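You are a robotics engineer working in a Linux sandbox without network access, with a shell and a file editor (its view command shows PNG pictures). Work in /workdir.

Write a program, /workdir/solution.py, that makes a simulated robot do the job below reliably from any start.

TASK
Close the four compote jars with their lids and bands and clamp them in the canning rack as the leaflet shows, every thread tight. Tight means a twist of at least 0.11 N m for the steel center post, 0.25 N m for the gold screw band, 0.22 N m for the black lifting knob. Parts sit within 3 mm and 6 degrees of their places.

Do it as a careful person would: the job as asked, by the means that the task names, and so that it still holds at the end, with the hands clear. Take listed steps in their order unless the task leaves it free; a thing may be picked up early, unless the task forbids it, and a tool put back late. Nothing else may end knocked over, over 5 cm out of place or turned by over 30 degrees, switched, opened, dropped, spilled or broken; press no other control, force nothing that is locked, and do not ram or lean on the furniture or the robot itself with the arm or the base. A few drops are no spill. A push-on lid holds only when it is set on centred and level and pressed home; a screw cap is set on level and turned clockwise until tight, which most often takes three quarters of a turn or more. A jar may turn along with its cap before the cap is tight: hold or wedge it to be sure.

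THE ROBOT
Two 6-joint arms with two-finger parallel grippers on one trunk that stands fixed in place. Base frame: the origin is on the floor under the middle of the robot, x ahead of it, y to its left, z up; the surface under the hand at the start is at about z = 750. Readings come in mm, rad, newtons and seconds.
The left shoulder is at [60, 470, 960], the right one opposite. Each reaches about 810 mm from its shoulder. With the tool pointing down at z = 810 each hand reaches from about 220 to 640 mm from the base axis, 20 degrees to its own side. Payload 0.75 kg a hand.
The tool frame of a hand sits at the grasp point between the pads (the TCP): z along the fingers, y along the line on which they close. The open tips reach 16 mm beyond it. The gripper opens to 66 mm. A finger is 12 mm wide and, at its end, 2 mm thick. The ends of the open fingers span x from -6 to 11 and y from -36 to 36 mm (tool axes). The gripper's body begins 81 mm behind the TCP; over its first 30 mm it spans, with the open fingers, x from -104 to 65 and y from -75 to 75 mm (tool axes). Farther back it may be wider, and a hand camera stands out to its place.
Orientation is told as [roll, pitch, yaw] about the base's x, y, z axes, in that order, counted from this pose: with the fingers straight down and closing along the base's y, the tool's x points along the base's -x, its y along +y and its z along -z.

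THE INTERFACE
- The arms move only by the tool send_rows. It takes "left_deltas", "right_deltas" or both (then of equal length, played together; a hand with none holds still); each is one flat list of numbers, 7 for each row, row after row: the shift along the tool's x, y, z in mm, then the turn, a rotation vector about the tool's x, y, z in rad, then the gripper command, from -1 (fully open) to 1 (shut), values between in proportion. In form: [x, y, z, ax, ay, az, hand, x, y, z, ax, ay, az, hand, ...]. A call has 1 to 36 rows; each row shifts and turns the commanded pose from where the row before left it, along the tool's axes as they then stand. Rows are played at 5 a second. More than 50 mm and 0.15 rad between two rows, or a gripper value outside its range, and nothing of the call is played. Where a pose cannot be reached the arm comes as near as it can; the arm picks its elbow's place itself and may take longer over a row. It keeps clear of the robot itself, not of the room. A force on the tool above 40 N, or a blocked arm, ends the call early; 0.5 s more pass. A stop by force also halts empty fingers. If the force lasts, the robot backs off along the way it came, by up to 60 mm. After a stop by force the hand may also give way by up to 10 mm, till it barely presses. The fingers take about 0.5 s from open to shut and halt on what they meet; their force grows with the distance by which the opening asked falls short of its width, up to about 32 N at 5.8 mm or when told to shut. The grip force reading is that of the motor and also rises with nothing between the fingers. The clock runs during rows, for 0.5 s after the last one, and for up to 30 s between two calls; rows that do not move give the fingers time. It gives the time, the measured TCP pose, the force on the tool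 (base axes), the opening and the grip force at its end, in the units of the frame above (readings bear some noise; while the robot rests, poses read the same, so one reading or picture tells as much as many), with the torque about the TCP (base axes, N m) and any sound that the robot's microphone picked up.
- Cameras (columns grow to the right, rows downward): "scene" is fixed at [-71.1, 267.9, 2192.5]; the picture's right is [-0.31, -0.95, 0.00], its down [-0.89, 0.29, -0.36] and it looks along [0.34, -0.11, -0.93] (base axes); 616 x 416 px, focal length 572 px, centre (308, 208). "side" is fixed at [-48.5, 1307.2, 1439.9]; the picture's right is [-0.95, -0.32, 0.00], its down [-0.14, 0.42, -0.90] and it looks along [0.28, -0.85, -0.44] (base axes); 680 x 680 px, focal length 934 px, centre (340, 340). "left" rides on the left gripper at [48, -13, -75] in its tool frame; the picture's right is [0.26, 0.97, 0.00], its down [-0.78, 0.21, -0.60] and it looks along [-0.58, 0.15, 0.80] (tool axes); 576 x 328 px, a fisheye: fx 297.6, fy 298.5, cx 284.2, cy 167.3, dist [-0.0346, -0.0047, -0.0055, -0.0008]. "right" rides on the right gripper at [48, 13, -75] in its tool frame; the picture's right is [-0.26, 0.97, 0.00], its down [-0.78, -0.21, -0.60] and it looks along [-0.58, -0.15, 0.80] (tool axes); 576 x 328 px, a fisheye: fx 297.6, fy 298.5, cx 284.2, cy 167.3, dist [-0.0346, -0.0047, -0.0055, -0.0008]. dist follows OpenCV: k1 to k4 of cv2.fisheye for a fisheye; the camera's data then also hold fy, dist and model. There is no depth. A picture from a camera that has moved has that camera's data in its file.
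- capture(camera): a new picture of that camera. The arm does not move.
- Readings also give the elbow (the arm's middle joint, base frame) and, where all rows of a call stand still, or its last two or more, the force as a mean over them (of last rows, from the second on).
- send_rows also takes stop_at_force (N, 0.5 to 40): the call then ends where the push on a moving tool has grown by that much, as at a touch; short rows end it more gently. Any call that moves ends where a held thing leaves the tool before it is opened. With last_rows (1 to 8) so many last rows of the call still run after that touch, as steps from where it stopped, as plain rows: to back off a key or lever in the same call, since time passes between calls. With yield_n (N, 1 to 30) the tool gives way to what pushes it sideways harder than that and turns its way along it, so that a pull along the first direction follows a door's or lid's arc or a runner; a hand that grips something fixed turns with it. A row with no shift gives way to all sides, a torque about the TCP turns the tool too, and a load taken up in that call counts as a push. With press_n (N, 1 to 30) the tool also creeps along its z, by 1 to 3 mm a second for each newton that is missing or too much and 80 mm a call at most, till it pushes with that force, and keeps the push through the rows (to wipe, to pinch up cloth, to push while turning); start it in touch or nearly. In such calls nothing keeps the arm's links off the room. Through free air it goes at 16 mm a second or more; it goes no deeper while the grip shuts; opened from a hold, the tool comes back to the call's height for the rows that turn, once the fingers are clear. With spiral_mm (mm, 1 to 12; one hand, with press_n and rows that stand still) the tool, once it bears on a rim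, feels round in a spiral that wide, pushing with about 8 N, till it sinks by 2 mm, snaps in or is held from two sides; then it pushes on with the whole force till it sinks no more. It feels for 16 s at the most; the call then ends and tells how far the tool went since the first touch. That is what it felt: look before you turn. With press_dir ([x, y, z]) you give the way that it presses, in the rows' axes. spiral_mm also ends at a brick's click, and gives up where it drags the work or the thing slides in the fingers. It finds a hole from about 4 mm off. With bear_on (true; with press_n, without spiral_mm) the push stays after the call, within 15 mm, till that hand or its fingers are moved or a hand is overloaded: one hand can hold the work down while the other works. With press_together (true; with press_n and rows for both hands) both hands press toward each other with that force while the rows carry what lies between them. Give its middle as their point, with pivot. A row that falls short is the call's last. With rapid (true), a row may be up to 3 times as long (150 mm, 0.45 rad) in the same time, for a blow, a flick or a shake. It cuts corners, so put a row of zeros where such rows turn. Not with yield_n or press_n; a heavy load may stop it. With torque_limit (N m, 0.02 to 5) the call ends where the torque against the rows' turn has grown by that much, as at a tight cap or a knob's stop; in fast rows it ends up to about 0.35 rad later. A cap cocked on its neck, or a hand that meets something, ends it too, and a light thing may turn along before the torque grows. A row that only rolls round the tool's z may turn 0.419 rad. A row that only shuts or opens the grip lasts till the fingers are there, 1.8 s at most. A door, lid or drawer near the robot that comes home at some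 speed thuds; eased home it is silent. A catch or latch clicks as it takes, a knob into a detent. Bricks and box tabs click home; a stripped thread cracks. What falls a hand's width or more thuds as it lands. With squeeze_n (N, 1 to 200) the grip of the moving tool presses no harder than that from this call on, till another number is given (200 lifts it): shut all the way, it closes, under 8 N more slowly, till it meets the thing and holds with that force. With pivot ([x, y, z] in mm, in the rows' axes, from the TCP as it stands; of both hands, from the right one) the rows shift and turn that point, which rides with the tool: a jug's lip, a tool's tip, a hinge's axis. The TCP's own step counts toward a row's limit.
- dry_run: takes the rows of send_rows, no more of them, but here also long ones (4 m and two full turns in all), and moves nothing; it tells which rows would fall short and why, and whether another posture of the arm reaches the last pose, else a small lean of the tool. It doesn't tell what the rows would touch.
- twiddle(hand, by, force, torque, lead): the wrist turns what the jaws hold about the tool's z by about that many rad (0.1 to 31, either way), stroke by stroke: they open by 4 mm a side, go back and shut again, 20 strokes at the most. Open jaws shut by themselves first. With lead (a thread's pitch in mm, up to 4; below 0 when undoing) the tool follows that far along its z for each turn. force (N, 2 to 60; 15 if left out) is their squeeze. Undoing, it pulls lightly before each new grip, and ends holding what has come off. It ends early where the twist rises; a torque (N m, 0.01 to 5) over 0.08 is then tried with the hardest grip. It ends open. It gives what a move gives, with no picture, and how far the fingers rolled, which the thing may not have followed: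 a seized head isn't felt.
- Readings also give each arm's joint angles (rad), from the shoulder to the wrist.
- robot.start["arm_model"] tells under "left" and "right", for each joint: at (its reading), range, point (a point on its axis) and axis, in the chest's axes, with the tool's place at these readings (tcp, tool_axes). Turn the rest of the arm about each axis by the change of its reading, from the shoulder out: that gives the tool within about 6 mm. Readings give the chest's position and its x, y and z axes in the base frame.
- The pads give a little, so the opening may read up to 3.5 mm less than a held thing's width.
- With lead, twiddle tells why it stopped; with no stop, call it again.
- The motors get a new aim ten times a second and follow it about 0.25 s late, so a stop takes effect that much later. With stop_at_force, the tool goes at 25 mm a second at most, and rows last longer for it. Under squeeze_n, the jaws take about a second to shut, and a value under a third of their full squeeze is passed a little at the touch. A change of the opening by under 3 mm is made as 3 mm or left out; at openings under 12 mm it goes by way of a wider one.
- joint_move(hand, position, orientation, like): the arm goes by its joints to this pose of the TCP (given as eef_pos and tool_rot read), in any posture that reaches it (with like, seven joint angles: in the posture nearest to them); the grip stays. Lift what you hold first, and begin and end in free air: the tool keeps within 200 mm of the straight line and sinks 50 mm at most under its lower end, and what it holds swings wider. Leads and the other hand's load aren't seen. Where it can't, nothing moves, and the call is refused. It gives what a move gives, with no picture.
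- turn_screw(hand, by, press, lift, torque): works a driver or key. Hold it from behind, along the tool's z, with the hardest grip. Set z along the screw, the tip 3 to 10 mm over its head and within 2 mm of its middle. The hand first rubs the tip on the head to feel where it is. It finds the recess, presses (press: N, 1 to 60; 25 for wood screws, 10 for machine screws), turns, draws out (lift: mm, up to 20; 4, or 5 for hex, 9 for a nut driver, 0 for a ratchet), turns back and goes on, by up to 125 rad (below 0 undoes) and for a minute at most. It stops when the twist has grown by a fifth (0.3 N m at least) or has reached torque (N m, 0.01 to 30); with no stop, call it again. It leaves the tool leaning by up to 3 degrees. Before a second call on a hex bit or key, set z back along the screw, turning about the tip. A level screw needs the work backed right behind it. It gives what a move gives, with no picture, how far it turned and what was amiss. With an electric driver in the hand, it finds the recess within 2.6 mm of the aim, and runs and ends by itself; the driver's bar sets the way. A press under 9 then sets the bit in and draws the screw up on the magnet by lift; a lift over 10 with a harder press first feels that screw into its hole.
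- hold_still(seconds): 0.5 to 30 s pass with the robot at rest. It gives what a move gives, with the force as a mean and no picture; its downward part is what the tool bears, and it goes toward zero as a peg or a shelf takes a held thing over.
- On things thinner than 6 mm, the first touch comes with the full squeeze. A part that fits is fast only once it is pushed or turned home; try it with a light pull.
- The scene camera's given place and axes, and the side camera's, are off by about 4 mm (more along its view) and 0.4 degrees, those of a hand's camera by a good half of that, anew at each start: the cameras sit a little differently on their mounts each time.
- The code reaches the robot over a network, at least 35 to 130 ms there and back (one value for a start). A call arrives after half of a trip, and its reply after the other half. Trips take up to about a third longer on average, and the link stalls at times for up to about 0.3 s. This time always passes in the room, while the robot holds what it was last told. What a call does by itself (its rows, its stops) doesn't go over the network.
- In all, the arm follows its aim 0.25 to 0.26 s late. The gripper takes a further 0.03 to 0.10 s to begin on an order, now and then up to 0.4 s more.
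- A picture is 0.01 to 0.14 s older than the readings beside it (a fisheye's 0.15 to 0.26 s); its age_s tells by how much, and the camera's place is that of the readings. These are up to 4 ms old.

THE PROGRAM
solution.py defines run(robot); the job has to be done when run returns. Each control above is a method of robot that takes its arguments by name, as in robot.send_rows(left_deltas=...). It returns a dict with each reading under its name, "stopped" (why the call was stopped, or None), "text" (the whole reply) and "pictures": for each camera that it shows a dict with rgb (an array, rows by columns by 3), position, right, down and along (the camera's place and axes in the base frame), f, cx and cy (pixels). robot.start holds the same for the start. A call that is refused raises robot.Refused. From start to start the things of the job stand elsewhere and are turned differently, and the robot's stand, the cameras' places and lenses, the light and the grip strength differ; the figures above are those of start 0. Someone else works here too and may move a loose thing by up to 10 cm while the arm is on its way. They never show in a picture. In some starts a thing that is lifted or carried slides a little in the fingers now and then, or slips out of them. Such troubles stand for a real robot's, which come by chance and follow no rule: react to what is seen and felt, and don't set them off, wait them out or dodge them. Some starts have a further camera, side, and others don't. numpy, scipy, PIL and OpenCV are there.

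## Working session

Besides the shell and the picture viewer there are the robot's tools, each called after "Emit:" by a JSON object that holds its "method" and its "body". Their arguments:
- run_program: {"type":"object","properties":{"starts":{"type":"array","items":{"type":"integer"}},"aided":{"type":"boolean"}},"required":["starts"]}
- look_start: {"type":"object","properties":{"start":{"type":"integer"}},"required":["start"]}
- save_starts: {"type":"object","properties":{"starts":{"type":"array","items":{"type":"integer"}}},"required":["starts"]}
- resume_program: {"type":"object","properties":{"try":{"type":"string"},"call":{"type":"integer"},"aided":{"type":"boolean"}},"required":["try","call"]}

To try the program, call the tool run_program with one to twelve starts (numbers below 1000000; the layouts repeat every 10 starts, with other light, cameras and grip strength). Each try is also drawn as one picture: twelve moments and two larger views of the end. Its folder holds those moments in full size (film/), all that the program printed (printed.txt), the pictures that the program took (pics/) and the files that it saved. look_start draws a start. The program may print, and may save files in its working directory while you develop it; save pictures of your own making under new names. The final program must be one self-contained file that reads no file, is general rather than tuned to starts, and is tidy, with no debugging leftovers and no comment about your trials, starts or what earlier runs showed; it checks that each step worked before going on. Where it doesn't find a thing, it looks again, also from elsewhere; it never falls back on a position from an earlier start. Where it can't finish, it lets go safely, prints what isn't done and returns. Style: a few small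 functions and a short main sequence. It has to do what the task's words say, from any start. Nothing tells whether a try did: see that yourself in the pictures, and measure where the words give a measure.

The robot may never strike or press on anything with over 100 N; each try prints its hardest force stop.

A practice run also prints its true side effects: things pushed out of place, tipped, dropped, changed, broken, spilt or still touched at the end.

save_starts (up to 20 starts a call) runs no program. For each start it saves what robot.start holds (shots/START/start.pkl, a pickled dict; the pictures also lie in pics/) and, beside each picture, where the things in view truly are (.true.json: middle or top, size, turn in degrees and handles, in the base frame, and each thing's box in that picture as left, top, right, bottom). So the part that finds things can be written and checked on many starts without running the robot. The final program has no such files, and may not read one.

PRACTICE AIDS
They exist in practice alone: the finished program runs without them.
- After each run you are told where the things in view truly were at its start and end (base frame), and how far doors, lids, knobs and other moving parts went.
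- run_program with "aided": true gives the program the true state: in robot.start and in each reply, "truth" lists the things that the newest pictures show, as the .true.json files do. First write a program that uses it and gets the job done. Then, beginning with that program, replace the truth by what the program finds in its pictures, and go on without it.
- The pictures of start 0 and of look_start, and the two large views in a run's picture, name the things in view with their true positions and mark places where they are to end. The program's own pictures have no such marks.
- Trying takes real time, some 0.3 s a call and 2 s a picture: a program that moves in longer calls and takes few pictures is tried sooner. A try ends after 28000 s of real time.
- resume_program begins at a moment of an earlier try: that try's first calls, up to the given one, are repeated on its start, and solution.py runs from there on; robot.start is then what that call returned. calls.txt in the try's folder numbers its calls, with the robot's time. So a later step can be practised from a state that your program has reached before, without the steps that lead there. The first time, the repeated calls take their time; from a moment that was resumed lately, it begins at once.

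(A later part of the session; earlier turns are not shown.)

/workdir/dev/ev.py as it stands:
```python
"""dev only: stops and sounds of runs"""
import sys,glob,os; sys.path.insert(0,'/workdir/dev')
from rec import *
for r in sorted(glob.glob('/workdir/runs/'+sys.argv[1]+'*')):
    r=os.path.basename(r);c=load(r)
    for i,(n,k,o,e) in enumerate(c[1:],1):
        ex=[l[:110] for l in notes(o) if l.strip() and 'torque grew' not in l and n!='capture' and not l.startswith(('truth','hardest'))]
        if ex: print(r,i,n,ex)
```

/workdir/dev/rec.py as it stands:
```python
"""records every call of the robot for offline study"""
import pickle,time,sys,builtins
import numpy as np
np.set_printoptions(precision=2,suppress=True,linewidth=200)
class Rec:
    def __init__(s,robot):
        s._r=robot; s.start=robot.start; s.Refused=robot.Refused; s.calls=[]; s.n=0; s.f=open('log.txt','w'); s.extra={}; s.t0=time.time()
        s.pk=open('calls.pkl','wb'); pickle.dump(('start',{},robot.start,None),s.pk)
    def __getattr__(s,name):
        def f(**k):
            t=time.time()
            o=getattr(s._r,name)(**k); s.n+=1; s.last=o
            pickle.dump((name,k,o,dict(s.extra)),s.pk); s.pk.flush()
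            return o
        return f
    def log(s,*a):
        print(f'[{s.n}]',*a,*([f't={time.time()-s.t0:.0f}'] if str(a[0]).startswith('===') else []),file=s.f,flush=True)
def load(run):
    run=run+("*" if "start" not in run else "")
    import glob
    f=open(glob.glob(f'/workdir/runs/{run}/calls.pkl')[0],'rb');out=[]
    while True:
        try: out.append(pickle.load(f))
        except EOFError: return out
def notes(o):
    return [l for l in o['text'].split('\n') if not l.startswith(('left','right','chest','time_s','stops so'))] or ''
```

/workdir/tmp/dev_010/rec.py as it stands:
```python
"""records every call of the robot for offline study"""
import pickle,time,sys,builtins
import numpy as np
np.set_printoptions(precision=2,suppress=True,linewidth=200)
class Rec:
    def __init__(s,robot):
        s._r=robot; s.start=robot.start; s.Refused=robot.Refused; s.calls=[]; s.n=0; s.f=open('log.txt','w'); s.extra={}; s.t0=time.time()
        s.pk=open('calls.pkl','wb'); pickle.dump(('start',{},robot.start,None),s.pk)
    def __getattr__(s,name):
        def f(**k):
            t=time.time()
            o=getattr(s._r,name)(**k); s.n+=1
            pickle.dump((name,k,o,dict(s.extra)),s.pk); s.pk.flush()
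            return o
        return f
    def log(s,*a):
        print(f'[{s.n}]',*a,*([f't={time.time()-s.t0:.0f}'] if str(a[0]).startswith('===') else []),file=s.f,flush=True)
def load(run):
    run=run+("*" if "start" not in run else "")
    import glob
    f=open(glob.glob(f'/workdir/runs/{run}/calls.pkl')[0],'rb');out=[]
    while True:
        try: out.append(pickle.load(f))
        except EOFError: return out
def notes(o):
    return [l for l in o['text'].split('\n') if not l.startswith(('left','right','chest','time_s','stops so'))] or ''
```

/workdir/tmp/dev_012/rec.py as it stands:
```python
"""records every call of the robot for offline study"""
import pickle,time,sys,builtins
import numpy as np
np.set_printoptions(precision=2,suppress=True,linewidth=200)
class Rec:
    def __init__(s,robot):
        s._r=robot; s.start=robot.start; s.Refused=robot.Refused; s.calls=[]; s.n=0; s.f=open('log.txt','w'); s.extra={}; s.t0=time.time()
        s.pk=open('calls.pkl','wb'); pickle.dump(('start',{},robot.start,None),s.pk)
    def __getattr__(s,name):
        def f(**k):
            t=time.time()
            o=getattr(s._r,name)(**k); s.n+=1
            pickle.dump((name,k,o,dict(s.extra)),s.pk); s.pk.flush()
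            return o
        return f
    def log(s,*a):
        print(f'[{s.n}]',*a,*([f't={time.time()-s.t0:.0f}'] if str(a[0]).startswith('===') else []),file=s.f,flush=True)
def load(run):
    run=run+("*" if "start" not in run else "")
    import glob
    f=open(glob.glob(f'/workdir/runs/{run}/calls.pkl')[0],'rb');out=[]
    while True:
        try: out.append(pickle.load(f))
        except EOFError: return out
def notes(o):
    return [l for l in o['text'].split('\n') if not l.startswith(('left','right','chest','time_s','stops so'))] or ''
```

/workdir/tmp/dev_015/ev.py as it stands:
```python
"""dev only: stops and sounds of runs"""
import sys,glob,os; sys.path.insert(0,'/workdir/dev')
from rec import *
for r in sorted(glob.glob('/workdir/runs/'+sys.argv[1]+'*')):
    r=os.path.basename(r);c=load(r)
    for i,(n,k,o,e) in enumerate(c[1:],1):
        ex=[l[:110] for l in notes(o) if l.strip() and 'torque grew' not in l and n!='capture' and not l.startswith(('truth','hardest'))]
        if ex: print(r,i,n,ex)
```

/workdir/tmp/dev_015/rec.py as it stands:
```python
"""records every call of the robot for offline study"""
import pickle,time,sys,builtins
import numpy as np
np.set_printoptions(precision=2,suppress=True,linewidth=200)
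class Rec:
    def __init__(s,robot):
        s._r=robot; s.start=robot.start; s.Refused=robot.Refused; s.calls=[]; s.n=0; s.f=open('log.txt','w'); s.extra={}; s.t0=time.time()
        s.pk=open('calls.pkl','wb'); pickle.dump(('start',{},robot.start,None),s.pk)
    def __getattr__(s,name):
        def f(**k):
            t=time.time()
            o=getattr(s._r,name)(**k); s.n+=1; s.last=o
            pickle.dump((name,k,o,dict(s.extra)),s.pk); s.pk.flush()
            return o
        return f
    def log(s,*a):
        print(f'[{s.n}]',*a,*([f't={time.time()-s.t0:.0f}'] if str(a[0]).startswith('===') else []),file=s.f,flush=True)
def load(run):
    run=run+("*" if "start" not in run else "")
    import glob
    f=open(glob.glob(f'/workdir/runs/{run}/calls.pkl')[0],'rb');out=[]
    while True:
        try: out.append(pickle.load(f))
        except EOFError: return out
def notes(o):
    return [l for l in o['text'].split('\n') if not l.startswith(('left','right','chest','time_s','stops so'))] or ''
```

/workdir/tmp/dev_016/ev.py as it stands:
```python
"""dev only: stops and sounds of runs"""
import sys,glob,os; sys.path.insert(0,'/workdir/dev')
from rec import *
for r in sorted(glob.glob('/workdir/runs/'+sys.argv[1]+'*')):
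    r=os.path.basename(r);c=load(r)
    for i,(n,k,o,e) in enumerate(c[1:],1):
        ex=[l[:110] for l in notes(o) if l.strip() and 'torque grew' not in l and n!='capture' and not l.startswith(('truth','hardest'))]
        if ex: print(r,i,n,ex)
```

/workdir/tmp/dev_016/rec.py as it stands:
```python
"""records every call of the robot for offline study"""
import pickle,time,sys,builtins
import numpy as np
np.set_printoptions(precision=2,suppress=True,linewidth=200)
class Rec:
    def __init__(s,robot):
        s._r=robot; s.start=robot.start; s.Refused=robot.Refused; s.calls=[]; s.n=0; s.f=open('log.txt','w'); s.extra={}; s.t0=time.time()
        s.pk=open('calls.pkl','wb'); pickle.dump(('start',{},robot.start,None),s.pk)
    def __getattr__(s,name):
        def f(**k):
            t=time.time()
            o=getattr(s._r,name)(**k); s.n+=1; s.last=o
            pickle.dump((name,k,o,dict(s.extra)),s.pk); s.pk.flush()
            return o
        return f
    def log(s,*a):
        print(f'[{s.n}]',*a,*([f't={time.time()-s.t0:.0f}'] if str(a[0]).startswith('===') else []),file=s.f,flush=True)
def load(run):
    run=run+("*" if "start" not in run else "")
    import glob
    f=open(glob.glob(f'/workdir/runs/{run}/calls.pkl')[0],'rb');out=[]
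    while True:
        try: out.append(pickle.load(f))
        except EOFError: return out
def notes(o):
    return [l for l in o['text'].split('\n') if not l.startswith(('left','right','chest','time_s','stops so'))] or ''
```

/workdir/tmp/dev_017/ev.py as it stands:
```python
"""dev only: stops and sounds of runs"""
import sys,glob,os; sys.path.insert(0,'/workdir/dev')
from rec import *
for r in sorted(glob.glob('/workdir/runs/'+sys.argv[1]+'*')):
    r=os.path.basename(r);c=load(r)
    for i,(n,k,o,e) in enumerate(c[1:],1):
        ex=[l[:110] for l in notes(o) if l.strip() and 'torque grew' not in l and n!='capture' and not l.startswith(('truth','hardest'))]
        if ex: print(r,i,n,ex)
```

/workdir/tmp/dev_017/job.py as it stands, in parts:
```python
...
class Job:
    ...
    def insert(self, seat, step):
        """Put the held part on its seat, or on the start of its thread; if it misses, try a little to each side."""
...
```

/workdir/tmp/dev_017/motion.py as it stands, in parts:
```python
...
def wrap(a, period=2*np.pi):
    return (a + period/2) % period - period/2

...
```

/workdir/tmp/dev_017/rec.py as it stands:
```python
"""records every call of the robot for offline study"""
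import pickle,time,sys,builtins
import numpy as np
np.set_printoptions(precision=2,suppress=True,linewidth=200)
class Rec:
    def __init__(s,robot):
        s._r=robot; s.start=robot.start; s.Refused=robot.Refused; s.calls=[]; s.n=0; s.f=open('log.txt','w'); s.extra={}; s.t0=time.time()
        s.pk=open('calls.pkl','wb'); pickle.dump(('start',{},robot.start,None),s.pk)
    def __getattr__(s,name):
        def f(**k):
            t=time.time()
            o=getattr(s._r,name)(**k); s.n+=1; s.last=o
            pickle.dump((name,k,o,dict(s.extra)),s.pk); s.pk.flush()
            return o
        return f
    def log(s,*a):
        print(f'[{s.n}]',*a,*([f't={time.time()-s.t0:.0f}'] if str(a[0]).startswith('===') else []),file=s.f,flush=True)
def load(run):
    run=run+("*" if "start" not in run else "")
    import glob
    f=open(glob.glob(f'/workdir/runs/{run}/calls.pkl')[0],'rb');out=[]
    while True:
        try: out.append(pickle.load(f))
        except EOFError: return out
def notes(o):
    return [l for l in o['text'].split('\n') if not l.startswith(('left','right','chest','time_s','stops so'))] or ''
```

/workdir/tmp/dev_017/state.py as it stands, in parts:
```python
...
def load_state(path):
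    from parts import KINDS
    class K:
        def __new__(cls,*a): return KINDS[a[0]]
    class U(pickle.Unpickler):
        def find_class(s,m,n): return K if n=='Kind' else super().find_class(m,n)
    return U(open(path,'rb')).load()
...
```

```bash
cd /workdir; cat runs/018_start78/printed.txt | cut -c1-200 | tail -20; python3 - <<'E'
import sys; sys.path.insert(0,'dev')
from rec import *
c=load('018_start78')
for n,k,o,e in c[:12]:
    print(n, {a:(b if not isinstance(b,list) else len(b)//7) for a,b in k.items()}, o['time_s'], o.get('right_eef_pos'), list(o.get('pictures',{}).keys()), [p.get('age_s') for p in o.get('pictures',{}).values()])
print(c[3][2]['text'][:1500])
E
```

```text
B still [ 0.64  1.01  0.85 -0.05  0.87  0.19] [585.8 -89.1 760.4] 0.91
A now [ 0.62  1.08  0.55 -0.01  1.26  0.05] [590.6 -86.2 762.7] 0.83
A later [ 0.62  1.08  0.54 -0.01  1.26  0.05] [589.4 -87.1 760.1] 0.82
B now [ 0.65  1.01  0.85 -0.05  0.89  0.19] [585.2 -89.4 759.5] 0.93
B later [ 0.65  1.01  0.85 -0.05  0.89  0.19] [585.8 -89.1 760.4] 0.92
A now [ 0.64  1.1   0.49 -0.    1.27  0.06] [597.9 -81.3 767.7] 0.56
A later [ 0.64  1.1   0.49 -0.    1.27  0.06] [590.1 -86.5 760.3] 0.81
B now [ 0.64  1.01  0.81 -0.04  0.9   0.19] [580.2 -92.9 751.6] 0.9
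B later [ 0.64  1.01  0.82 -0.04  0.9   0.19] [585.8 -88.9 760.5] 0.93
A now [ 0.63  1.12  0.45 -0.01  1.29  0.05] [607.1 -73.2 765.3] 0.29
A later [ 0.63  1.13  0.44 -0.01  1.29  0.05] [591.3 -85.9 760.3] 0.8
B now [ 0.64  0.99  0.85 -0.04  0.88  0.19] [ 563.4 -101.6  759.6] 0.06
B later [ 0.64  0.99  0.86 -0.05  0.88  0.19] [585.6 -89.2 760.3] 0.92
start {} 860.9 [590.2, -82.7, 804.5] [] []
hold_still {'seconds': 1} 862.6 [588.8, -83.6, 802.7] [] []Traceback (most recent call last):
  File "<stdin>", line 5, in <module>
KeyError: 'time_s'
```

```bash
cd /workdir; python3 - <<'E'
import sys; sys.path.insert(0,'dev')
from rec import *
c=load('018_start78')
for n,k,o,e in c[:32]:
    print(n, {a:(b if not isinstance(b,list) else len(b)//7) for a,b in k.items() if a!='like'}, o.get('time_s'), o.get('right_eef_pos'), o.get('right_joint angles'), [p.get('age_s') for p in o.get('pictures',{}).values()])
print(c[2][2].keys(),c[2][2]['text'][:600])
E
```

```text
start {} 860.9 [590.2, -82.7, 804.5] [0.642, 1.011, 0.0, 0.84, -0.051, 0.866, 0.192] []
hold_still {'seconds': 1} 862.6 [588.8, -83.6, 802.7] [0.642, 1.009, 0.0, 0.848, -0.051, 0.866, 0.194] []
capture {'camera': 'right'} None None None [0.218]
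joint_move {'hand': 'right', 'position': 0, 'orientation': 0} 863.8 [586.7, -85.0, 796.5] [0.644, 1.016, 0.0, 0.85, -0.052, 0.869, 0.194] []
send_rows {'right_deltas': 3} 865.0 [583.5, -96.9, 841.0] [0.62, 1.077, 0.0, 0.548, -0.005, 1.26, 0.051] []
capture {'camera': 'right'} None None None [0.228]
hold_still {'seconds': 1} 866.9 [584.5, -96.2, 842.8] [0.62, 1.077, 0.0, 0.541, -0.005, 1.26, 0.051] []
capture {'camera': 'right'} None None None [0.228]
send_rows {'right_deltas': 3} 868.4 [582.3, -85.1, 798.1] [0.646, 1.011, 0.0, 0.853, -0.047, 0.89, 0.192] []
capture {'camera': 'right'} None None None [0.204]
hold_still {'seconds': 1} 870.2 [582.0, -85.4, 797.9] [0.646, 1.009, 0.0, 0.855, -0.047, 0.89, 0.192] []
capture {'camera': 'right'} None None None [0.218]
send_rows {'right_deltas': 3} 871.7 [580.8, -83.2, 842.6] [0.639, 1.101, 0.0, 0.494, -0.002, 1.271, 0.058] []
capture {'camera': 'right'} None None None [0.217]
hold_still {'seconds': 1} 873.5 [582.1, -82.5, 844.8] [0.639, 1.103, 0.0, 0.487, -0.002, 1.271, 0.058] []
capture {'camera': 'right'} None None None [0.23]
send_rows {'right_deltas': 3} 875.0 [590.3, -81.4, 812.9] [0.644, 1.007, 0.0, 0.813, -0.045, 0.901, 0.187] []
capture {'camera': 'right'} None None None [0.229]
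hold_still {'seconds': 1} 876.8 [588.7, -82.4, 811.1] [0.644, 1.007, 0.0, 0.822, -0.045, 0.901, 0.187] []
capture {'camera': 'right'} None None None [0.22]
send_rows {'right_deltas': 3} 878.3 [586.2, -86.5, 842.3] [0.632, 1.126, 0.0, 0.45, -0.005, 1.288, 0.054] []
capture {'camera': 'right'} None None None [0.216]
hold_still {'seconds': 1} 880.1 [587.1, -86.2, 844.3] [0.632, 1.127, 0.0, 0.44, -0.005, 1.293, 0.052] []
capture {'camera': 'right'} None None None [0.219]
send_rows {'right_deltas': 3} 881.6 [586.9, -84.6, 811.7] [0.642, 0.988, 0.0, 0.855, -0.045, 0.885, 0.19] []
capture {'camera': 'right'} None None None [0.228]
hold_still {'seconds': 1} 883.5 [585.9, -85.8, 809.7] [0.642, 0.988, 0.0, 0.864, -0.047, 0.881, 0.192] []
capture {'camera': 'right'} None None None [0.219]
dict_keys(['stopped', 'text', 'taken', 'pictures']) taken
```

```bash
cd /workdir; grep -n "pull" runs/017_start*/log.txt runs/013_start*/log.txt runs/016_start*/log.txt| cut -c1-150; ls runs/017_start48/state; sed -n '/=== fit post/,+60p' runs/017_start48/log.txt | cut -c1-150 | grep -v "roll\|settled" | head -50
```

```text
runs/017_start44/log.txt:183:[195]   pull 0.22 [3.09 3.03 0.37 -1.87 -1.04 96.4] [1.80 0.40 -3.50]
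runs/017_start44/log.txt:876:[1139]   pull 0.23 [-0.33 -0.06 6.64 -0.11 0.38 68.2] [7.50 5.10 -7.30]
runs/017_start48/log.txt:58:[106]   pull 3.94 [3.44 1.82 4.76 -8.39 1.05 84.9] [6.00 -5.40 -5.50]
runs/017_start48/log.txt:66:[126]   pull 3.80 [1.91 0.40 3.59 -6.44 2.11 84.5] [4.70 -4.70 -6.30]
runs/017_start48/log.txt:76:[148]   pull 3.96 [-0.74 -3.51 2.23 -6.31 3.11 84.7] [5.40 -3.70 -6.60]
runs/017_start48/log.txt:86:[170]   pull 4.68 [5.60 2.02 1.35 -6.97 2.02 85.0] [5.50 -4.30 -6.50]
runs/017_start48/log.txt:104:[196]   pull 5.21 [8.45 3.49 2.09 5.57 -3.33 -67.2] [4.50 -3.60 -6.50]
runs/017_start48/log.txt:116:[215]   pull 3.47 [6.19 0.33 4.36 0.33 -0.80 -3.03] [6.20 -4.30 -7.80]
runs/017_start48/log.txt:127:[237]   pull 3.90 [2.97 -2.41 5.76 0.59 -0.21 -3.61] [4.60 -4.20 -7.90]
runs/017_start48/log.txt:138:[254]   pull 3.98 [7.00 1.45 6.32 0.54 -0.59 -2.65] [5.00 -2.70 -8.00]
runs/017_start48/log.txt:148:[275]   pull 3.74 [5.92 4.40 5.75 0.42 -1.14 -0.58] [4.40 -3.50 -7.60]
runs/017_start48/log.txt:158:[296]   pull 3.90 [7.27 3.39 5.40 0.85 -2.03 -1.05] [1.50 -0.80 -7.90]
runs/017_start49/log.txt:84:[123]   pull 0.56 [3.81 0.24 3.42 -2.64 2.60 96.7] [6.80 4.30 -6.40]
runs/017_start49/log.txt:812:[1093]   pull 0.25 [-0.87 -0.43 4.00 4.41 6.55 59.7] [6.90 4.20 -9.70]
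runs/017_start76/log.txt:75:[115]   pull 0.43 [3.72 0.73 -2.46 -1.77 -1.21 78.9] [6.30 -6.00 -4.90]
runs/017_start76/log.txt:858:[1154]   pull 0.27 [0.12 1.03 6.88 1.16 -0.75 78.8] [9.40 -8.70 -7.20]
runs/017_start77/log.txt:70:[115]   pull 0.33 [-0.23 2.52 2.25 -0.67 -1.40 97.0] [6.10 5.10 -6.90]
runs/017_start77/log.txt:726:[1052]   pull 0.06 [0.31 0.06 6.73 -1.66 0.02 67.8] [9.70 4.70 -9.30]
runs/017_start78/log.txt:53:[77]   pull 0.29 [4.74 0.44 0.92 -1.25 -3.60 90.6] [3.20 -3.20 -1.40]
runs/017_start79/log.txt:85:[130]   pull 5.34 [4.96 1.59 2.99 0.28 -2.00 96.6] [3.50 3.20 -1.90]
runs/017_start79/log.txt:95:[151]   pull 1.64 [4.79 9.26 1.55 4.94 -3.15 96.5] [5.30 4.70 -7.40]
runs/017_start79/log.txt:826:[1136]   pull -0.00 [-0.73 0.87 3.84 -1.15 2.66 67.8] [5.10 4.90 -1.70]
runs/017_start80/log.txt:38:[54]   pull -0.03 [5.97 2.03 1.14 -2.38 -1.61 84.6] [6.40 -7.10 -5.00]
runs/017_start80/log.txt:1209:[1593]   pull 0.46 [0.79 0.46 6.69 -1.07 -1.01 80.0] [9.40 -7.90 -8.00]
runs/017_start82/log.txt:69:[116]   pull -0.02 [-0.23 8.62 1.68 2.24 -1.59 90.7] [5.90 4.90 -6.70]
runs/017_start82/log.txt:762:[1079]   pull 0.46 [0.65 0.73 6.51 -1.07 -0.53 62.0] [8.90 5.70 -7.20]
runs/017_start83/log.txt:42:[58]   pull 2.11 [3.70 -5.11 -3.60 -2.26 4.22 79.0] [6.30 -5.70 -6.20]
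runs/013_start40/log.txt:46:[61]   pull -0.22 [5.99 -4.44 1.43 -1.90 -0.64 85.3] [3.20 -3.90 -6.80]
runs/013_start40/log.txt:713:[947]   pull 0.23 [0.66 0.32 7.29 -0.11 0.01 84.7] [10.9 -8.10 -5.30]
runs/013_start41/log.txt:39:[58]   pull -0.37 [6.04 -3.48 -0.13 -1.71 0.24 79.4] [6.10 -5.90 -7.00]
runs/013_start41/log.txt:763:[1097]   pull 0.13 [-0.56 0.15 6.25 -1.36 0.14 85.0] [8.90 -6.90 -9.90]
runs/013_start42/log.txt:75:[126]   pull 0.56 [-1.78 5.27 2.65 0.44 -0.82 102.4] [6.00 4.60 -6.50]
runs/013_start42/log.txt:682:[903]   pull 0.31 [-0.09 -0.67 6.11 -0.89 1.19 67.8] [11.1 8.30 -5.10]
runs/013_start43/log.txt:39:[58]   pull 0.05 [5.25 2.27 0.93 -1.79 -1.72 79.0] [6.00 -4.50 -3.00]
runs/013_start43/log.txt:723:[999]   pull 0.30 [-0.43 -0.19 6.95 0.11 0.10 79.8] [9.50 -9.40 -4.50]
runs/013_start44/log.txt:98:[147]   pull 0.36 [5.79 3.47 0.97 -0.45 0.03 96.9] [4.10 2.90 -7.80]
runs/013_start45/log.txt:40:[54]   pull 0.23 [0.87 -1.31 1.94 -1.48 1.05 79.4] [6.30 -5.60 -6.30]
runs/013_start45/log.txt:710:[959]   pull 0.30 [0.02 0.65 6.58 0.42 0.58 85.1] [6.30 -3.90 -10.6]
runs/013_start46/log.txt:68:[110]   pull 0.33 [6.48 -5.57 0.07 -1.50 2.07 74.0] [4.90 -4.70 -4.60]
runs/013_start46/log.txt:753:[1042]   pull 0.39 [1.61 -0.46 7.05 0.07 0.59 79.1] [6.90 -6.60 -6.20]
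runs/013_start47/log.txt:53:[71]   pull 0.05 [1.19 0.72 0.37 -2.63 -0.46 96.7] [4.30 3.90 -1.80]
runs/013_start47/log.txt:682:[917]   pull 0.12 [0.37 -0.66 6.74 -1.27 -0.34 67.8] [9.90 7.10 -6.30]
runs/013_start48/log.txt:54:[70]   pull 0.21 [5.95 -1.28 -0.57 -1.36 2.77 90.6] [5.90 -4.00 -5.00]
runs/016_start71/log.txt:94:[113]   pull -0.09 [0.95 -1.92 -0.70 -0.08 2.57 79.1] [10.1 -7.20 1.40]
runs/016_start71/log.txt:1152:[1516]   pull 0.01 [0.35 -0.42 7.64 0.05 0.67 74.3] [8.70 -7.20 -8.40]
runs/016_start72/log.txt:117:[184]   pull 0.82 [-1.34 2.78 1.52 -3.39 -0.61 102.1] [5.60 4.90 -4.90]
runs/016_start74/log.txt:110:[150]   pull 0.67 [-1.07 7.54 2.08 -0.48 -1.63 96.7] [4.10 3.90 -7.60]
runs/016_start75/log.txt:76:[112]   pull 0.29 [4.30 2.26 -0.74 -1.78 -0.47 79.7] [6.20 -4.80 -6.60]
runs/016_start75/log.txt:1037:[1333]   pull 0.28 [0.47 0.56 6.63 0.16 -0.07 85.0] [5.30 -5.10 -9.60]
0027_prepared.pkl
0052_post.pkl
[52] === fit post t=154
[53] survey plate(376,599)0.57 band(473,10)0.68 band(339,50)0.66 band(521,-202)0.57 band(417,-140)0.57 lid(326,-106)0.65 lid(599,-84)0.64 lid(629,36)0
[54] travel left [376.4 124.6 918.0] top 1023.13 err [1.52 0.95 0.59] None
[55]   find post 1 [378. 122. 765.] t0 0.57 21;
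[55]   FIND post [378. 122. 813.] t0 TRUE [378.0, 120.0, 810.0] t 0 
[56] travel left [378.9 121.2 891.3] top 918.59 err [2.58 -2.78 4.31] None
[57]   again [-0.02 -0.05 -0.20] 0.44 63
[69]   gripped True 17.50 [-0.42 -0.15 51.0] [1.30 -1.10 -1.20]
[70] travel left [499.2 190.8 860.2] top 867.34 err [-1.60 1.82 -3.18] None
[71]   held [-1.47 0.32 -1.26 0.51 2.74 -0.36] 0.47 48 at [1.01 -0.41 52.3] gap 17.40
[71]   rack [-0.71 0.18 -0.73 0.02 0.15 -0.18] 0.99 166 at [498.5 191.3 761.3] [0.02 0.15 0.05]
[72]   lined up 0 True [-0.72 -0.16 13.1 -0.10 0.65 0.10]
[73]   held [0.09 0.09 -0.27 0.20 0.45 -0.30] 0.54 57 at [0.99 -0.29 52.6] gap 17.40
[73]   rack [0.41 0.31 1.08 -0.02 0.03 0.10] 0.99 176 at [498.9 191.6 762.4] [-0.01 0.18 0.15]
[85]   lined up 0 False [-2.16 -1.17 12.2 -0.36 0.70 -0.31]
[86]   enter [0.25 -0.98 6.22 -0.05 0.04 -0.20] [-4.00 3.80 3.30]
[87]   press [0.28 -1.10 6.00 -0.12 -0.02 -0.26] [-1.10 1.10 7.70]
[89]   held [-1.35 0.51 -2.06 0.85 2.57 0.33] 0.51 55 at [2.52 -0.56 54.5] gap 17.50
[89]   rack [-2.77 2.28 -0.00 -0.02 0.03 -0.65] 0.96 165 at [496.1 193.9 762.4] [-0.03 0.21 -0.51]
[101]   lined up 1 False [-1.90 -1.61 11.8 -0.17 0.46 0.21]
[102]   enter [0.33 0.44 4.50 0.25 -0.37 0.29] [-3.60 2.20 1.40]
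[103]   press [0.67 0.75 3.82 0.30 -0.50 0.28] [-1.70 1.10 7.50]
[106]   pull 3.94 [3.44 1.82 4.76 -8.39 1.05 84.9] [6.00 -5.40 -5.50]
[109]   held [1.16 0.48 1.18 0.61 -1.32 -0.27] 0.59 62 at [1.65 0.47 53.5] gap 17.40
[109]   rack [-8.93 8.64 -0.15 0.00 -0.25 7.99] 0.31 57 at [487.3 202.6 762.2] [-0.01 -0.04 7.52]
[121]   lined up 2 False [-3.78 -1.11 11.0 -0.28 1.00 -0.71]
[122]   enter [2.00 -1.55 2.94 0.38 -0.35 -0.35] [-4.80 4.00 0.90]
[123]   press [2.04 -1.67 2.93 0.29 -0.53 -0.35] [-5.10 3.30 8.70]
[126]   pull 3.80 [1.91 0.40 3.59 -6.44 2.11 84.5] [4.70 -4.70 -6.30]
[129]   held [-0.56 0.51 -1.00 0.39 0.10 -0.61] 0.58 62 at [2.47 0.62 54.4] gap 17.40
[129]   rack [-5.79 5.61 0.68 0.00 -0.21 14.8] 0.31 55 at [490.4 199.5 763.1] [0.00 0.00 14.4]
[141]   lined up 3 False [0.07 0.77 9.94 0.43 -0.16 0.01]
[142]   enter [-1.05 0.24 4.02 0.41 -0.05 -0.01] [-0.80 1.00 -3.90]
[143]   press [1.22 -1.68 1.24 0.39 -0.44 0.13] [-3.10 2.20 -2.60]
[144]   press [2.36 -1.00 -0.16 0.50 -0.70 0.20] [-2.50 2.60 1.10]
[145]   press [2.36 -1.00 -0.16 0.50 -0.70 0.20] [-0.90 1.80 3.20]
[148]   pull 3.96 [-0.74 -3.51 2.23 -6.31 3.11 84.7] [5.40 -3.70 -6.60]
[151]   held [0.05 -0.01 -0.04 -0.11 -0.27 -0.43] 0.52 55 at [2.42 0.64 54.5] gap 17.40
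[151]   rack [-5.71 1.75 -0.26 0.01 -0.19 17.8] 0.32 55 at [490.4 195.7 762.1] [0.02 0.02 17.4]
[163]   lined up 4 False [-0.34 0.24 8.56 -0.28 0.00 0.28]
[164]   enter [0.68 0.51 4.36 -0.10 -0.35 0.38] [-1.30 1.60 -4.70]
[165]   press [4.65 0.27 0.03 0.21 -1.23 0.34] [-2.10 2.00 -1.50]
[166]   press [5.17 0.82 -1.12 0.26 -1.38 0.44] [-2.60 2.60 5.00]
[167]   press [5.03 0.69 -1.10 0.26 -1.37 0.45] [0.00 1.00 7.20]
[170]   pull 4.68 [5.60 2.02 1.35 -6.97 2.02 85.0] [5.50 -4.30 -6.50]
[173]   held [0.60 -0.19 0.30 -0.05 -0.22 -0.98] 0.52 54 at [1.78 0.77 54.2] gap 17.40
[173]   rack [-4.25 2.48 -0.38 -0.01 -0.23 18.3] 0.16 27 at [491.9 196.4 762.0] [-0.00 -0.02 17.8]
[181]   lined up 5 True [-0.99 -0.54 11.3 -0.37 0.53 0.20]
```

```bash
cd /workdir; grep -h "gripped" runs/017_start*/log.txt | wc -l; grep  "gripped False" runs/017_start*/log.txt runs/016_start*/log.txt | sed 's/runs.//;s/.log.txt//' | cut -c1-130 | head -70; grep -c "settled not" runs/017_start*/log.txt
```

```text
451
017_start44:[850]   gripped False 52.10 [0.28 2.52 24.2] [0.40 -0.50 -0.10]
017_start44:[880]   gripped False 51.40 [-0.09 -0.35 23.9] [1.90 -1.70 0.40]
017_start44:[938]   gripped False 51.70 [-1.43 -0.27 21.7] [5.40 1.50 8.70]
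017_start44:[957]   gripped False 51.20 [-1.22 -0.27 22.3] [3.80 0.70 4.30]
017_start44:[976]   gripped False 51.20 [-1.57 -0.36 22.1] [2.00 -0.70 0.30]
017_start49:[140]   gripped False 17.40 [2.04 0.37 47.6] [-3.40 -2.90 1.40]
017_start49:[790]   gripped False 52.00 [0.29 4.46 22.4] [-3.20 -8.10 8.40]
017_start49:[857]   gripped False 52.80 [-0.74 -1.17 23.4] [3.20 -0.60 -0.90]
017_start49:[876]   gripped False 52.80 [-1.32 -0.27 23.2] [2.00 -1.60 -0.50]
017_start49:[895]   gripped False 52.30 [-1.77 -0.92 21.3] [4.90 0.60 3.70]
017_start49:[1079]   gripped False 33.50 [1.82 2.11 29.6] [-0.70 -0.30 6.20]
017_start76:[746]   gripped False 51.60 [-0.14 2.37 21.0] [-6.40 2.50 6.30]
017_start76:[781]   gripped False 51.10 [-0.87 0.64 21.6] [1.50 -0.20 0.00]
017_start76:[884]   gripped False 51.60 [-1.66 -0.45 22.6] [-0.30 -3.50 6.20]
017_start77:[452]   gripped False 43.30 [1.42 0.21 23.3] [0.60 0.00 1.10]
017_start77:[790]   gripped False 51.40 [-0.52 1.81 23.6] [2.60 -1.70 0.30]
017_start77:[809]   gripped False 51.40 [-0.85 4.01 21.1] [-3.30 -7.30 0.80]
017_start77:[865]   gripped False 52.50 [-1.76 -1.23 22.2] [2.40 -2.10 4.70]
017_start77:[884]   gripped False 52.20 [-2.30 0.38 23.8] [5.60 2.90 0.00]
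017_start77:[903]   gripped False 51.40 [-2.46 -1.71 24.1] [4.60 -0.30 -0.10]
017_start78:[106]   gripped False 17.60 [0.76 0.21 50.0] [-4.00 2.00 0.60]
017_start78:[126]   gripped False 17.60 [-0.88 -0.47 47.9] [-3.60 2.40 2.10]
017_start78:[257]   gripped False 49.50 [1.20 -0.01 46.0] [0.00 -1.20 3.70]
017_start79:[119]   gripped False 17.40 [1.42 0.38 49.7] [0.10 0.80 -0.70]
017_start79:[234]   gripped False 49.50 [-0.94 0.07 41.6] [0.40 1.70 7.70]
017_start79:[575]   gripped False 42.90 [0.97 0.05 22.4] [2.30 0.40 3.50]
017_start79:[650]   gripped False 51.30 [-0.28 1.38 20.4] [6.20 4.50 0.40]
017_start79:[733]   gripped False 52.50 [1.57 -0.09 20.1] [-2.00 -1.40 3.40]
017_start79:[841]   gripped False 51.30 [0.23 1.94 23.0] [0.40 -4.30 -0.10]
017_start79:[850]   gripped False 51.30 [-1.95 1.49 21.8] [0.00 0.30 9.30]
017_start79:[883]   gripped False 51.60 [1.07 -0.36 23.5] [6.60 3.50 -1.40]
017_start79:[935]   gripped False 51.90 [-0.64 -0.04 23.3] [2.20 -1.50 4.60]
017_start79:[954]   gripped False 51.30 [-1.39 -0.86 22.8] [2.50 -1.80 6.90]
017_start79:[973]   gripped False 51.30 [-2.25 -1.12 21.4] [5.40 1.70 6.20]
017_start79:[1121]   gripped False 40.50 [2.04 1.31 29.1] [-1.90 -1.60 7.30]
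017_start80:[814]   gripped False 49.60 [-0.01 1.24 44.5] [-1.80 0.90 3.50]
017_start80:[1291]   gripped False 51.50 [-0.87 0.95 24.1] [1.00 -3.40 0.30]
017_start80:[1310]   gripped False 51.80 [-2.19 -0.44 21.3] [-1.50 -1.70 4.00]
017_start80:[1329]   gripped False 52.30 [-1.68 -0.52 23.4] [1.10 -3.80 -0.50]
017_start80:[1426]   gripped False 53.10 [0.90 -0.20 24.6] [3.90 -4.50 0.30]
017_start82:[72]   gripped False 5.10 [0.26 1.41 36.3] [0.20 0.90 4.50]
017_start82:[809]   gripped False 51.50 [-1.17 2.29 21.1] [-3.90 -4.90 7.40]
017_start82:[896]   gripped False 52.20 [-1.39 -0.68 23.2] [-0.20 -2.00 3.50]
017_start82:[915]   gripped False 52.50 [-0.94 -0.80 22.2] [5.00 -0.80 0.10]
017_start82:[956]   gripped False 25.60 [9.33 3.22 21.0] [4.10 -1.50 5.80]
017_start82:[1137]   gripped False 32.60 [-0.09 -0.54 24.1] [3.60 2.70 0.00]
017_start83:[722]   gripped False 51.90 [-2.06 -1.83 20.9] [-2.00 -0.90 6.30]
017_start83:[741]   gripped False 52.50 [-1.20 -0.96 22.0] [0.80 -5.30 0.30]
017_start83:[760]   gripped False 52.20 [-2.28 -0.92 21.4] [-1.00 -0.80 5.00]
017_start83:[951]   gripped False 0.00 [12.7 -2.11 22.7] [-0.80 -0.20 2.60]
016_start71:[984]   gripped False 52.80 [0.46 -0.34 22.7] [2.90 2.40 0.10]
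016_start71:[1165]   gripped False 51.60 [-0.85 5.80 21.6] [-3.80 -0.60 10.3]
016_start71:[1185]   gripped False 52.90 [-0.34 4.66 21.7] [-9.40 4.70 7.30]
016_start72:[140]   gripped False 17.40 [-1.14 0.77 50.0] [-0.90 -0.70 -0.10]
016_start72:[274]   gripped False 56.70 [35.3 0.36 25.9] [4.20 4.50 -0.30]
016_start74:[91]   gripped False 17.40 [-0.61 -0.14 51.6] [1.60 1.20 0.10]
016_start74:[321]   gripped False 49.40 [1.07 -0.97 49.2] [-1.50 2.60 -3.40]
016_start74:[942]   gripped False 51.20 [-3.91 0.76 17.1] [1.90 1.70 3.10]
016_start75:[864]   gripped False 52.70 [-0.78 1.25 20.1] [-2.40 1.60 5.60]
016_start75:[885]   gripped False 53.10 [0.92 2.14 22.7] [-6.20 1.90 6.90]
016_start75:[1029]   gripped False 51.50 [-2.42 -0.44 21.3] [-1.10 -1.40 5.00]
016_start75:[1048]   gripped False 52.00 [-2.86 -1.61 22.6] [1.90 -5.00 4.40]
016_start75:[1067]   gripped False 51.80 [-3.35 -0.72 21.8] [0.40 -3.30 9.10]
016_start75:[1086]   gripped False 51.50 [-3.94 -0.33 19.8] [-2.80 0.20 7.20]
016_start75:[1141]   gripped False 24.80 [12.2 -1.77 19.4] [3.80 1.50 5.90]
runs/017_start44/log.txt:7
runs/017_start48/log.txt:14
runs/017_start49/log.txt:8
runs/017_start76/log.txt:4
runs/017_start77/log.txt:11
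runs/017_start78/log.txt:3
runs/017_start79/log.txt:14
runs/017_start80/log.txt:7
runs/017_start82/log.txt:10
runs/017_start83/log.txt:6
```

```bash
cd /workdir; python3 dev/ev.py 017 | cut -c1-170 | head -60
```

```text
017_start48 461 send_rows ['stopped in row 5 (left hand): the force on the tool passed its limit at 44 N (the readings are from after the ']
017_start48 463 send_rows ['stopped in row 3 (left hand): the force on the tool passed its limit at 40 N (the readings are from after the ']
017_start49 961 send_rows ['stopped in row 4 (right hand): the held thing left the tool; the commanded pose is now the measured one']
017_start49 1077 send_rows ['stopped in row 2 (right hand): the force on the tool passed its limit at 42 N (the readings are from after the']
017_start79 1121 send_rows ['stopped in row 1 (right hand): the force on the tool passed its limit at 40 N (the readings are from after the']
017_start83 949 send_rows ['stopped in row 5 (left hand): the force on the tool passed its limit at 41 N (the readings are from after the ']
017_start83 951 send_rows ['heard: thud']
```

```bash
cd /workdir; f(){ awk -v a=$2 -v b=$3 '{n=substr($1,2)+0} n>=a && n<=b' runs/$1/log.txt | cut -c1-150; }; f 017_start49 1058 1096 | grep -v survey; echo; f 017_start79 1105 1137 | grep -v survey
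```

```text
[1061]   rack [0.44 0.42 0.68 0.01 -0.06 -0.01] 0.77 100 at [468.5 -146.2 762.0] [-0.03 -0.05 0.76]
[1061]   sighted collar [-0.75 -0.52 0.09 -0.01 -0.03 0.51] 0.92 46
[1061] === fit knob t=3373
[1062] travel right [140.0 -710.0 1020.0] top 1020.00 err [1.46 -0.36 6.23] None
[1064] travel right [540.4 -443.0 847.0] top 1026.23 err [3.00 4.49 0.44] None
[1065]   find knob 1 [ 545. -449.  754.] t0 0.33 -7;
[1065]   FIND knob None TRUE [540.0, -454.0, 763.0] t 5 WRONG
[1066] travel right [541.9 -461.0 847.0] top 847.44 err [-0.85 -3.22 -2.37] None
[1067]   find knob 2 [ 546. -450.  748.] t0 0.39 -0;
[1067]   find knob 2 [ 545. -449.  750.] t5 0.50 10;
[1067]   find knob 2 [ 539. -461.  768.] t92 0.26 -16;
[1067]   find knob 2 [ 545. -454.  782.] t166 0.31 -10;
[1067]   find knob 2 [ 545. -450.  786.] t180 0.29 -12;
[1067]   FIND knob [ 545. -450.  763.] t5 TRUE [540.0, -454.0, 763.0] t 5 
[1068] travel right [546.0 -449.8 806.4] top 844.63 err [-0.18 -2.87 0.94] None
[1069]   again [-0.18 -0.20 0.65] 0.50 51
[1070]     settled 1
[1077]     settled not
[1079]   gripped False 33.50 [1.82 2.11 29.6] [-0.70 -0.30 6.20]
[1081] travel right [466.6 -148.2 928.0] top 935.03 err [0.83 -0.86 -15.7] None
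[1082]   slid? 0.41 0.48 [1.37 0.97 0.23 3.57 -1.41 -6.51]
[1082]   held [1.23 0.43 0.05 2.39 -1.00 -1.01] 0.41 35 at [1.23 2.04 29.4] gap 33.50
[1082]   rack [-0.96 0.35 -0.48 -0.11 0.06 0.18] 0.81 88 at [467.6 -145.8 761.5] [-0.14 0.02 0.94]
[1085]     settled 3
[1085]   lined up 0 True [-1.45 0.98 15.4 0.14 1.24 -0.36]
[1086]   slid? 0.41 0.44 [0.02 -0.16 -0.57 -0.57 0.13 -0.49]
[1086]   held [-0.02 0.18 -0.42 0.05 0.26 -0.27] 0.41 35 at [1.38 2.22 29.8] gap 33.30
[1086]   rack [-0.26 -0.42 -0.13 0.03 0.03 0.12] 0.76 87 at [467.3 -146.3 761.4] [-0.12 0.04 1.06]
[1087]     settled 1
[1087]   lined up 0 True [0.00 -0.28 11.1 -0.18 0.47 -0.78]
[1088]   enter [-0.02 -0.23 7.51 -0.32 0.14 -0.86] [-1.30 -0.80 -0.30]
[1089]   press [0.04 -0.16 7.48 -0.23 0.11 -0.89] [-0.10 -0.80 5.00]
[1091]     roll 2.57 0.17 p [467.3 -149.0 902.5] None
[1092]     roll 2.62 0.11 p [467.2 -148.9 902.5] None
[1093]   pull 0.25 [-0.87 -0.43 4.00 4.41 6.55 59.7] [6.90 4.20 -9.70]

[1105] travel right [546.6 -452.0 806.6] top 848.45 err [-0.79 -2.99 -0.20] None
[1106]   again [-0.13 -0.09 1.11] 0.51 52
[1107]     settled 1
[1120]     settled not
[1121]   gripped False 40.50 [2.04 1.31 29.1] [-1.90 -1.60 7.30]
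[1124] travel right [462.1 -155.0 927.3] top 934.29 err [1.55 -0.48 -14.3] None
[1125]   slid? 0.22 0.44 [2.34 -0.07 -0.63 -2.13 0.25 -4.52]
[1125]   held [2.34 -0.07 -0.63 -2.13 0.25 -4.52] 0.44 36 at [-0.29 0.75 29.8] gap 32.70
[1125]   rack [-0.40 0.39 -0.16 -0.05 -0.08 0.08] 0.68 90 at [463.4 -152.9 761.6] [-0.02 -0.03 -4.57]
[1127]     settled 2
[1127]   lined up 0 True [-2.40 -1.56 15.1 -0.53 0.81 -0.42]
[1128]   held [-0.04 0.13 -0.01 0.33 -0.02 0.17] 0.44 36 at [-0.26 0.88 29.8] gap 32.70
[1128]   rack [0.17 -0.01 0.08 0.04 0.01 -0.03] 0.70 87 at [463.6 -152.9 761.6] [0.02 -0.02 -4.60]
[1131]     settled 3
[1131]   lined up 0 True [-0.06 -0.50 12.1 0.18 -0.08 -0.25]
[1132]   enter [-0.04 1.11 7.35 0.65 -0.47 -0.32] [-0.20 -1.40 1.90]
[1133]   press [-0.13 1.20 7.27 0.66 -0.47 -0.33] [1.40 -0.40 9.40]
[1135]     roll 2.59 0.03 p [464.4 -154.6 903.0] None
[1136]   pull -0.00 [-0.73 0.87 3.84 -1.15 2.66 67.8] [5.10 4.90 -1.70]
```

```bash
cd /workdir; cat dev/views.py dev/fm.py; cat > tmp/t70.py <<'E'
import sys,glob; sys.path.insert(0,'/workdir/dev')
from job import *; import state
np.set_printoptions(precision=1,suppress=True,linewidth=200)
for r in sorted(glob.glob('runs/017_start*')):
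    f=sorted(glob.glob(r+'/state/*'))
    for g in (f[0],f[-1]):
        job=state.load_state(g); b=job.board
        e=b[1]-b[0]
        print(r[-7:],b.ravel(),round(np.degrees(wrap(np.arctan2(e[1],e[0]),np.pi/2)),2),norm(b[1]-b[0]).round(),norm(b[2]-b[1]).round(), job.shift)
E
OMP_NUM_THREADS=1 python3 tmp/t70.py
```

```text
"""dev only: calibrated hand-camera views of a run, with the truth beside them"""
import sys; sys.path.insert(0,'/workdir/dev')
from job import *; from rec import load; import pickle,glob,os,state
def views(run,first=0,last=10**9):
    c=load(run)
    sts={int(os.path.basename(f)[:4]):f for f in glob.glob(f'/workdir/runs/{run}/state/*.pkl')}
    out=[];lastr=c[0][2];cur=None
    for i,(n,k,o,e) in enumerate(c):
        if 'left_eef_pos' in o: lastr=o
        if i in sts: cur=state.load_state(sts[i])
        if n=='capture' and k['camera']!='scene' and cur is not None and first<=i<=last:
            h=next(h for h in cur.hands if h.side==k['camera']);h.note(lastr)
            v=View(o['pictures'][h.side]);v.tool=h.tool;v.T=h.tool@h.mount;mask_fingers(v,h.mount,h.gap)
            v.i,v.run,v.side,v.gap,v.truth,v.builder=i,run,h.side,h.gap,o.get('truth'),h.side==cur.builder.side
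            v.rack=cur.rack.T.copy()
            out.append(v)
    return out
def kindof(name):
    for k in('lid','band','plate','collar','post','knob','jar'):
        if k in name: return k
import sys,glob,cv2; sys.path.insert(0,'/workdir/dev')
from mont import mont
run=glob.glob('/workdir/runs/'+sys.argv[1]+'*')[0]
fs=[f for n in sys.argv[4:] for f in sorted(glob.glob(f'{run}/fits/{n}*.jpg'))]
mont([cv2.imread(f)[...,::-1] for f in fs],int(sys.argv[2]),float(sys.argv[3]))
start44 [ 317.  -427.8  651.  -427.8  651.   399.9  317.   399.9] 0.0 334.0 828.0 [1.2 1.7]
start44 [ 317.  -427.8  648.9 -427.8  648.9  399.9  317.   399.9] 0.0 332.0 828.0 [1.2 1.7]
start48 [ 316.1  600.2  320.2 -235.9  657.6 -234.2  653.5  601.9] 0.28 836.0 337.0 [-16.6   1.3]
start48 [ 316.2  600.4  320.2 -235.7  657.6 -234.2  653.6  601.9] 0.27 836.0 337.0 [-16.6   1.3]
start49 [ 321.6 -440.5  657.6 -440.5  657.6  401.5  321.6  401.5] 0.0 336.0 842.0 [ 5.4 12. ]
start49 [ 321.6  401.5  321.6 -436.5  657.6 -436.5  657.6  401.5] 0.0 838.0 336.0 [ 5.4 12. ]
start76 [ 314.5 -381.9  649.1 -383.4  652.8  447.8  318.2  449.2] -0.25 335.0 831.0 [ -2.3 -11.6]
start76 [ 315.1 -382.1  649.9 -383.3  652.6  447.8  317.9  448.9] -0.19 335.0 831.0 [ -2.3 -11.6]
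start77 [ 321.1  292.3  321.1 -541.6  657.1 -541.6  657.1  292.3] 0.0 834.0 336.0 [ 9.7 -8.3]
start77 [ 321.1 -541.6  657.1 -541.6  657.1  292.3  321.1  292.3] 0.0 336.0 834.0 [ 9.7 -8.3]
start78 [ 315.7 -235.8  652.8 -235.8  652.8  599.7  315.7  599.7] 0.0 337.0 835.0 [-4.4  2.9]
start78 [ 315.7 -235.8  652.8 -235.8  652.8  599.7  315.7  599.7] 0.0 337.0 835.0 [-4.4  2.9]
start79 [ 325.9 -441.1  659.8 -441.1  659.8  396.8  325.9  396.8] 0.0 334.0 838.0 [9.6 0.5]
start79 [ 325.9 -437.   659.8 -437.   659.8  396.8  325.9  396.8] 0.0 334.0 834.0 [9.6 0.5]
start80 [ 278.2  545.3  282.9 -283.9  617.6 -282.   612.9  547.2] 0.33 829.0 335.0 [10.6 -7. ]
start80 [ 280.2  546.1  282.4 -283.5  617.  -282.6  614.8  547. ] 0.15 830.0 335.0 [10.6 -7. ]
start82 [ 317.4  296.   319.5 -539.9  657.2 -539.1  655.1  296.8] 0.15 836.0 338.0 [ 0.6 -9.5]
start82 [ 319.  -539.9  655.1 -539.9  655.1  296.1  319.   296.1] 0.0 336.0 836.0 [ 0.6 -9.5]
start83 [ 264.4  546.8  267.2 -289.9  603.5 -288.8  600.6  547.9] 0.19 837.0 336.0 [0.3 5.2]
start83 [ 264.5  546.8  267.2 -289.9  603.7 -288.8  600.9  547.9] 0.19 837.0 336.0 [0.3 5.2]
```

```bash
cd /workdir; f(){ awk -v a=$2 -v b=$3 '{n=substr($1,2)+0} n>=a && n<=b' runs/$1/log.txt | cut -c1-130; }; f 017_start77 762 905 | grep -v "survey\|travel\|FIND\| rack \[" | awk '/roll/{r++; if(r>1) next} !/roll/{r=0} {print}' | head -70
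```

```text
[765]   sighted band [-0.30 0.82 -0.94 0.19 0.05 0.85] 0.78 116
[770]     settled 5
[771]   gripped True 52.20 [0.54 1.23 22.6] [1.30 1.40 0.90]
[773]     roll 1.66 0.05 p [427.9 -175.0 844.3] None
[773]   stroke 1 False [-0.62 -0.89 3.04 0.18 -0.81 -17.5] 52.20 None
[777]   sighted band [-0.97 0.01 0.27 0.14 -0.06 -0.09] 0.82 123
[789]     settled not
[790]   gripped False 51.40 [-0.52 1.81 23.6] [2.60 -1.70 0.30]
[792]     roll 1.63 0.07 p [427.5 -170.4 841.9] None
[792]   stroke 2 False [1.63 1.55 -0.25 0.16 0.38 -16.0] 51.10 None
[796]   sighted band [-0.12 0.14 2.15 0.09 0.14 -0.59] 0.82 120
[808]     settled not
[809]   gripped False 51.40 [-0.85 4.01 21.1] [-3.30 -7.30 0.80]
[811]     roll 0.99 -0.14 p [429.0 -169.5 838.4] stopped in row 18 (right hand): the torque grew by the amount asked; the commande
[816]   stroke 3 True [1.34 0.57 -1.28 -0.08 -0.10 13.9] 51.10 None
[820]   sighted band [-0.34 -0.69 1.37 -0.26 0.10 0.29] 0.83 124
[820] === fit band t=2423
[824]   find band 1 [ 591. -433.  764.] t0 0.93 50;
[826]   again [-0.14 0.43 -0.03] 0.92 135
[828]     settled 2
[834]     settled 5
[835]   gripped True 52.90 [0.71 -0.27 22.2] [3.40 0.00 0.10]
[838]   held [0.92 -0.07 0.39 0.26 -0.15 0.15] 0.69 86 at [-0.20 -0.06 21.8] gap 52.90
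[839]     settled 1
[839]   lined up 0 True [-0.54 -1.62 25.0 -0.32 0.41 -0.08]
[840]   held [-0.05 0.04 0.18 0.03 0.02 0.07] 0.74 93 at [-0.14 -0.03 21.6] gap 52.90
[841]     settled 1
[841]   lined up 0 True [-0.26 -0.25 20.3 -0.29 0.40 -0.01]
[842]   enter [0.28 1.33 14.7 0.18 0.04 0.02] [-0.60 -0.20 0.40]
[843]   down [-2.13 -0.82 10.3 -0.35 0.52 0.00] [-1.60 -1.70 5.30]
[844]   down [-2.29 -0.53 9.34 -0.32 0.49 -0.05] [-3.80 -2.90 8.40]
[845]   press [-0.42 0.53 4.68 -0.25 0.21 -0.11] [3.70 2.70 10.9]
[846]   press [-0.27 0.77 4.82 -0.31 0.25 0.00] [4.90 3.40 12.6]
[848]     roll -0.11 0.00 p [483.4 -223.4 844.9] None
[848]   stroke 0 False [1.24 2.95 3.88 -1.08 -0.60 -119.7] 52.90 None
[852]   sighted band [1.26 -0.94 0.32 0.05 0.02 -0.72] 0.75 109
[864]     settled not
[865]   gripped False 52.50 [-1.76 -1.23 22.2] [2.40 -2.10 4.70]
[867]     roll -0.09 0.06 p [483.2 -222.1 843.9] None
[867]   stroke 1 False [1.34 0.86 2.32 1.11 -0.42 -30.3] 52.50 None
[871]   sighted band [0.54 -0.70 0.49 0.05 -0.04 -0.30] 0.73 103
[883]     settled not
[884]   gripped False 52.20 [-2.30 0.38 23.8] [5.60 2.90 0.00]
[886]     roll -0.09 0.05 p [483.5 -221.9 844.5] None
[886]   stroke 2 False [0.19 0.19 1.34 0.01 -0.33 -30.4] 52.20 None
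[890]   sighted band [0.39 -0.47 0.22 0.06 -0.18 -0.53] 0.75 106
[902]     settled not
[903]   gripped False 51.40 [-2.46 -1.71 24.1] [4.60 -0.30 -0.10]
[905]     roll -0.74 -0.06 p [483.3 -224.3 843.0] stopped in row 18 (right hand): the torque grew by the amount asked; the command
```

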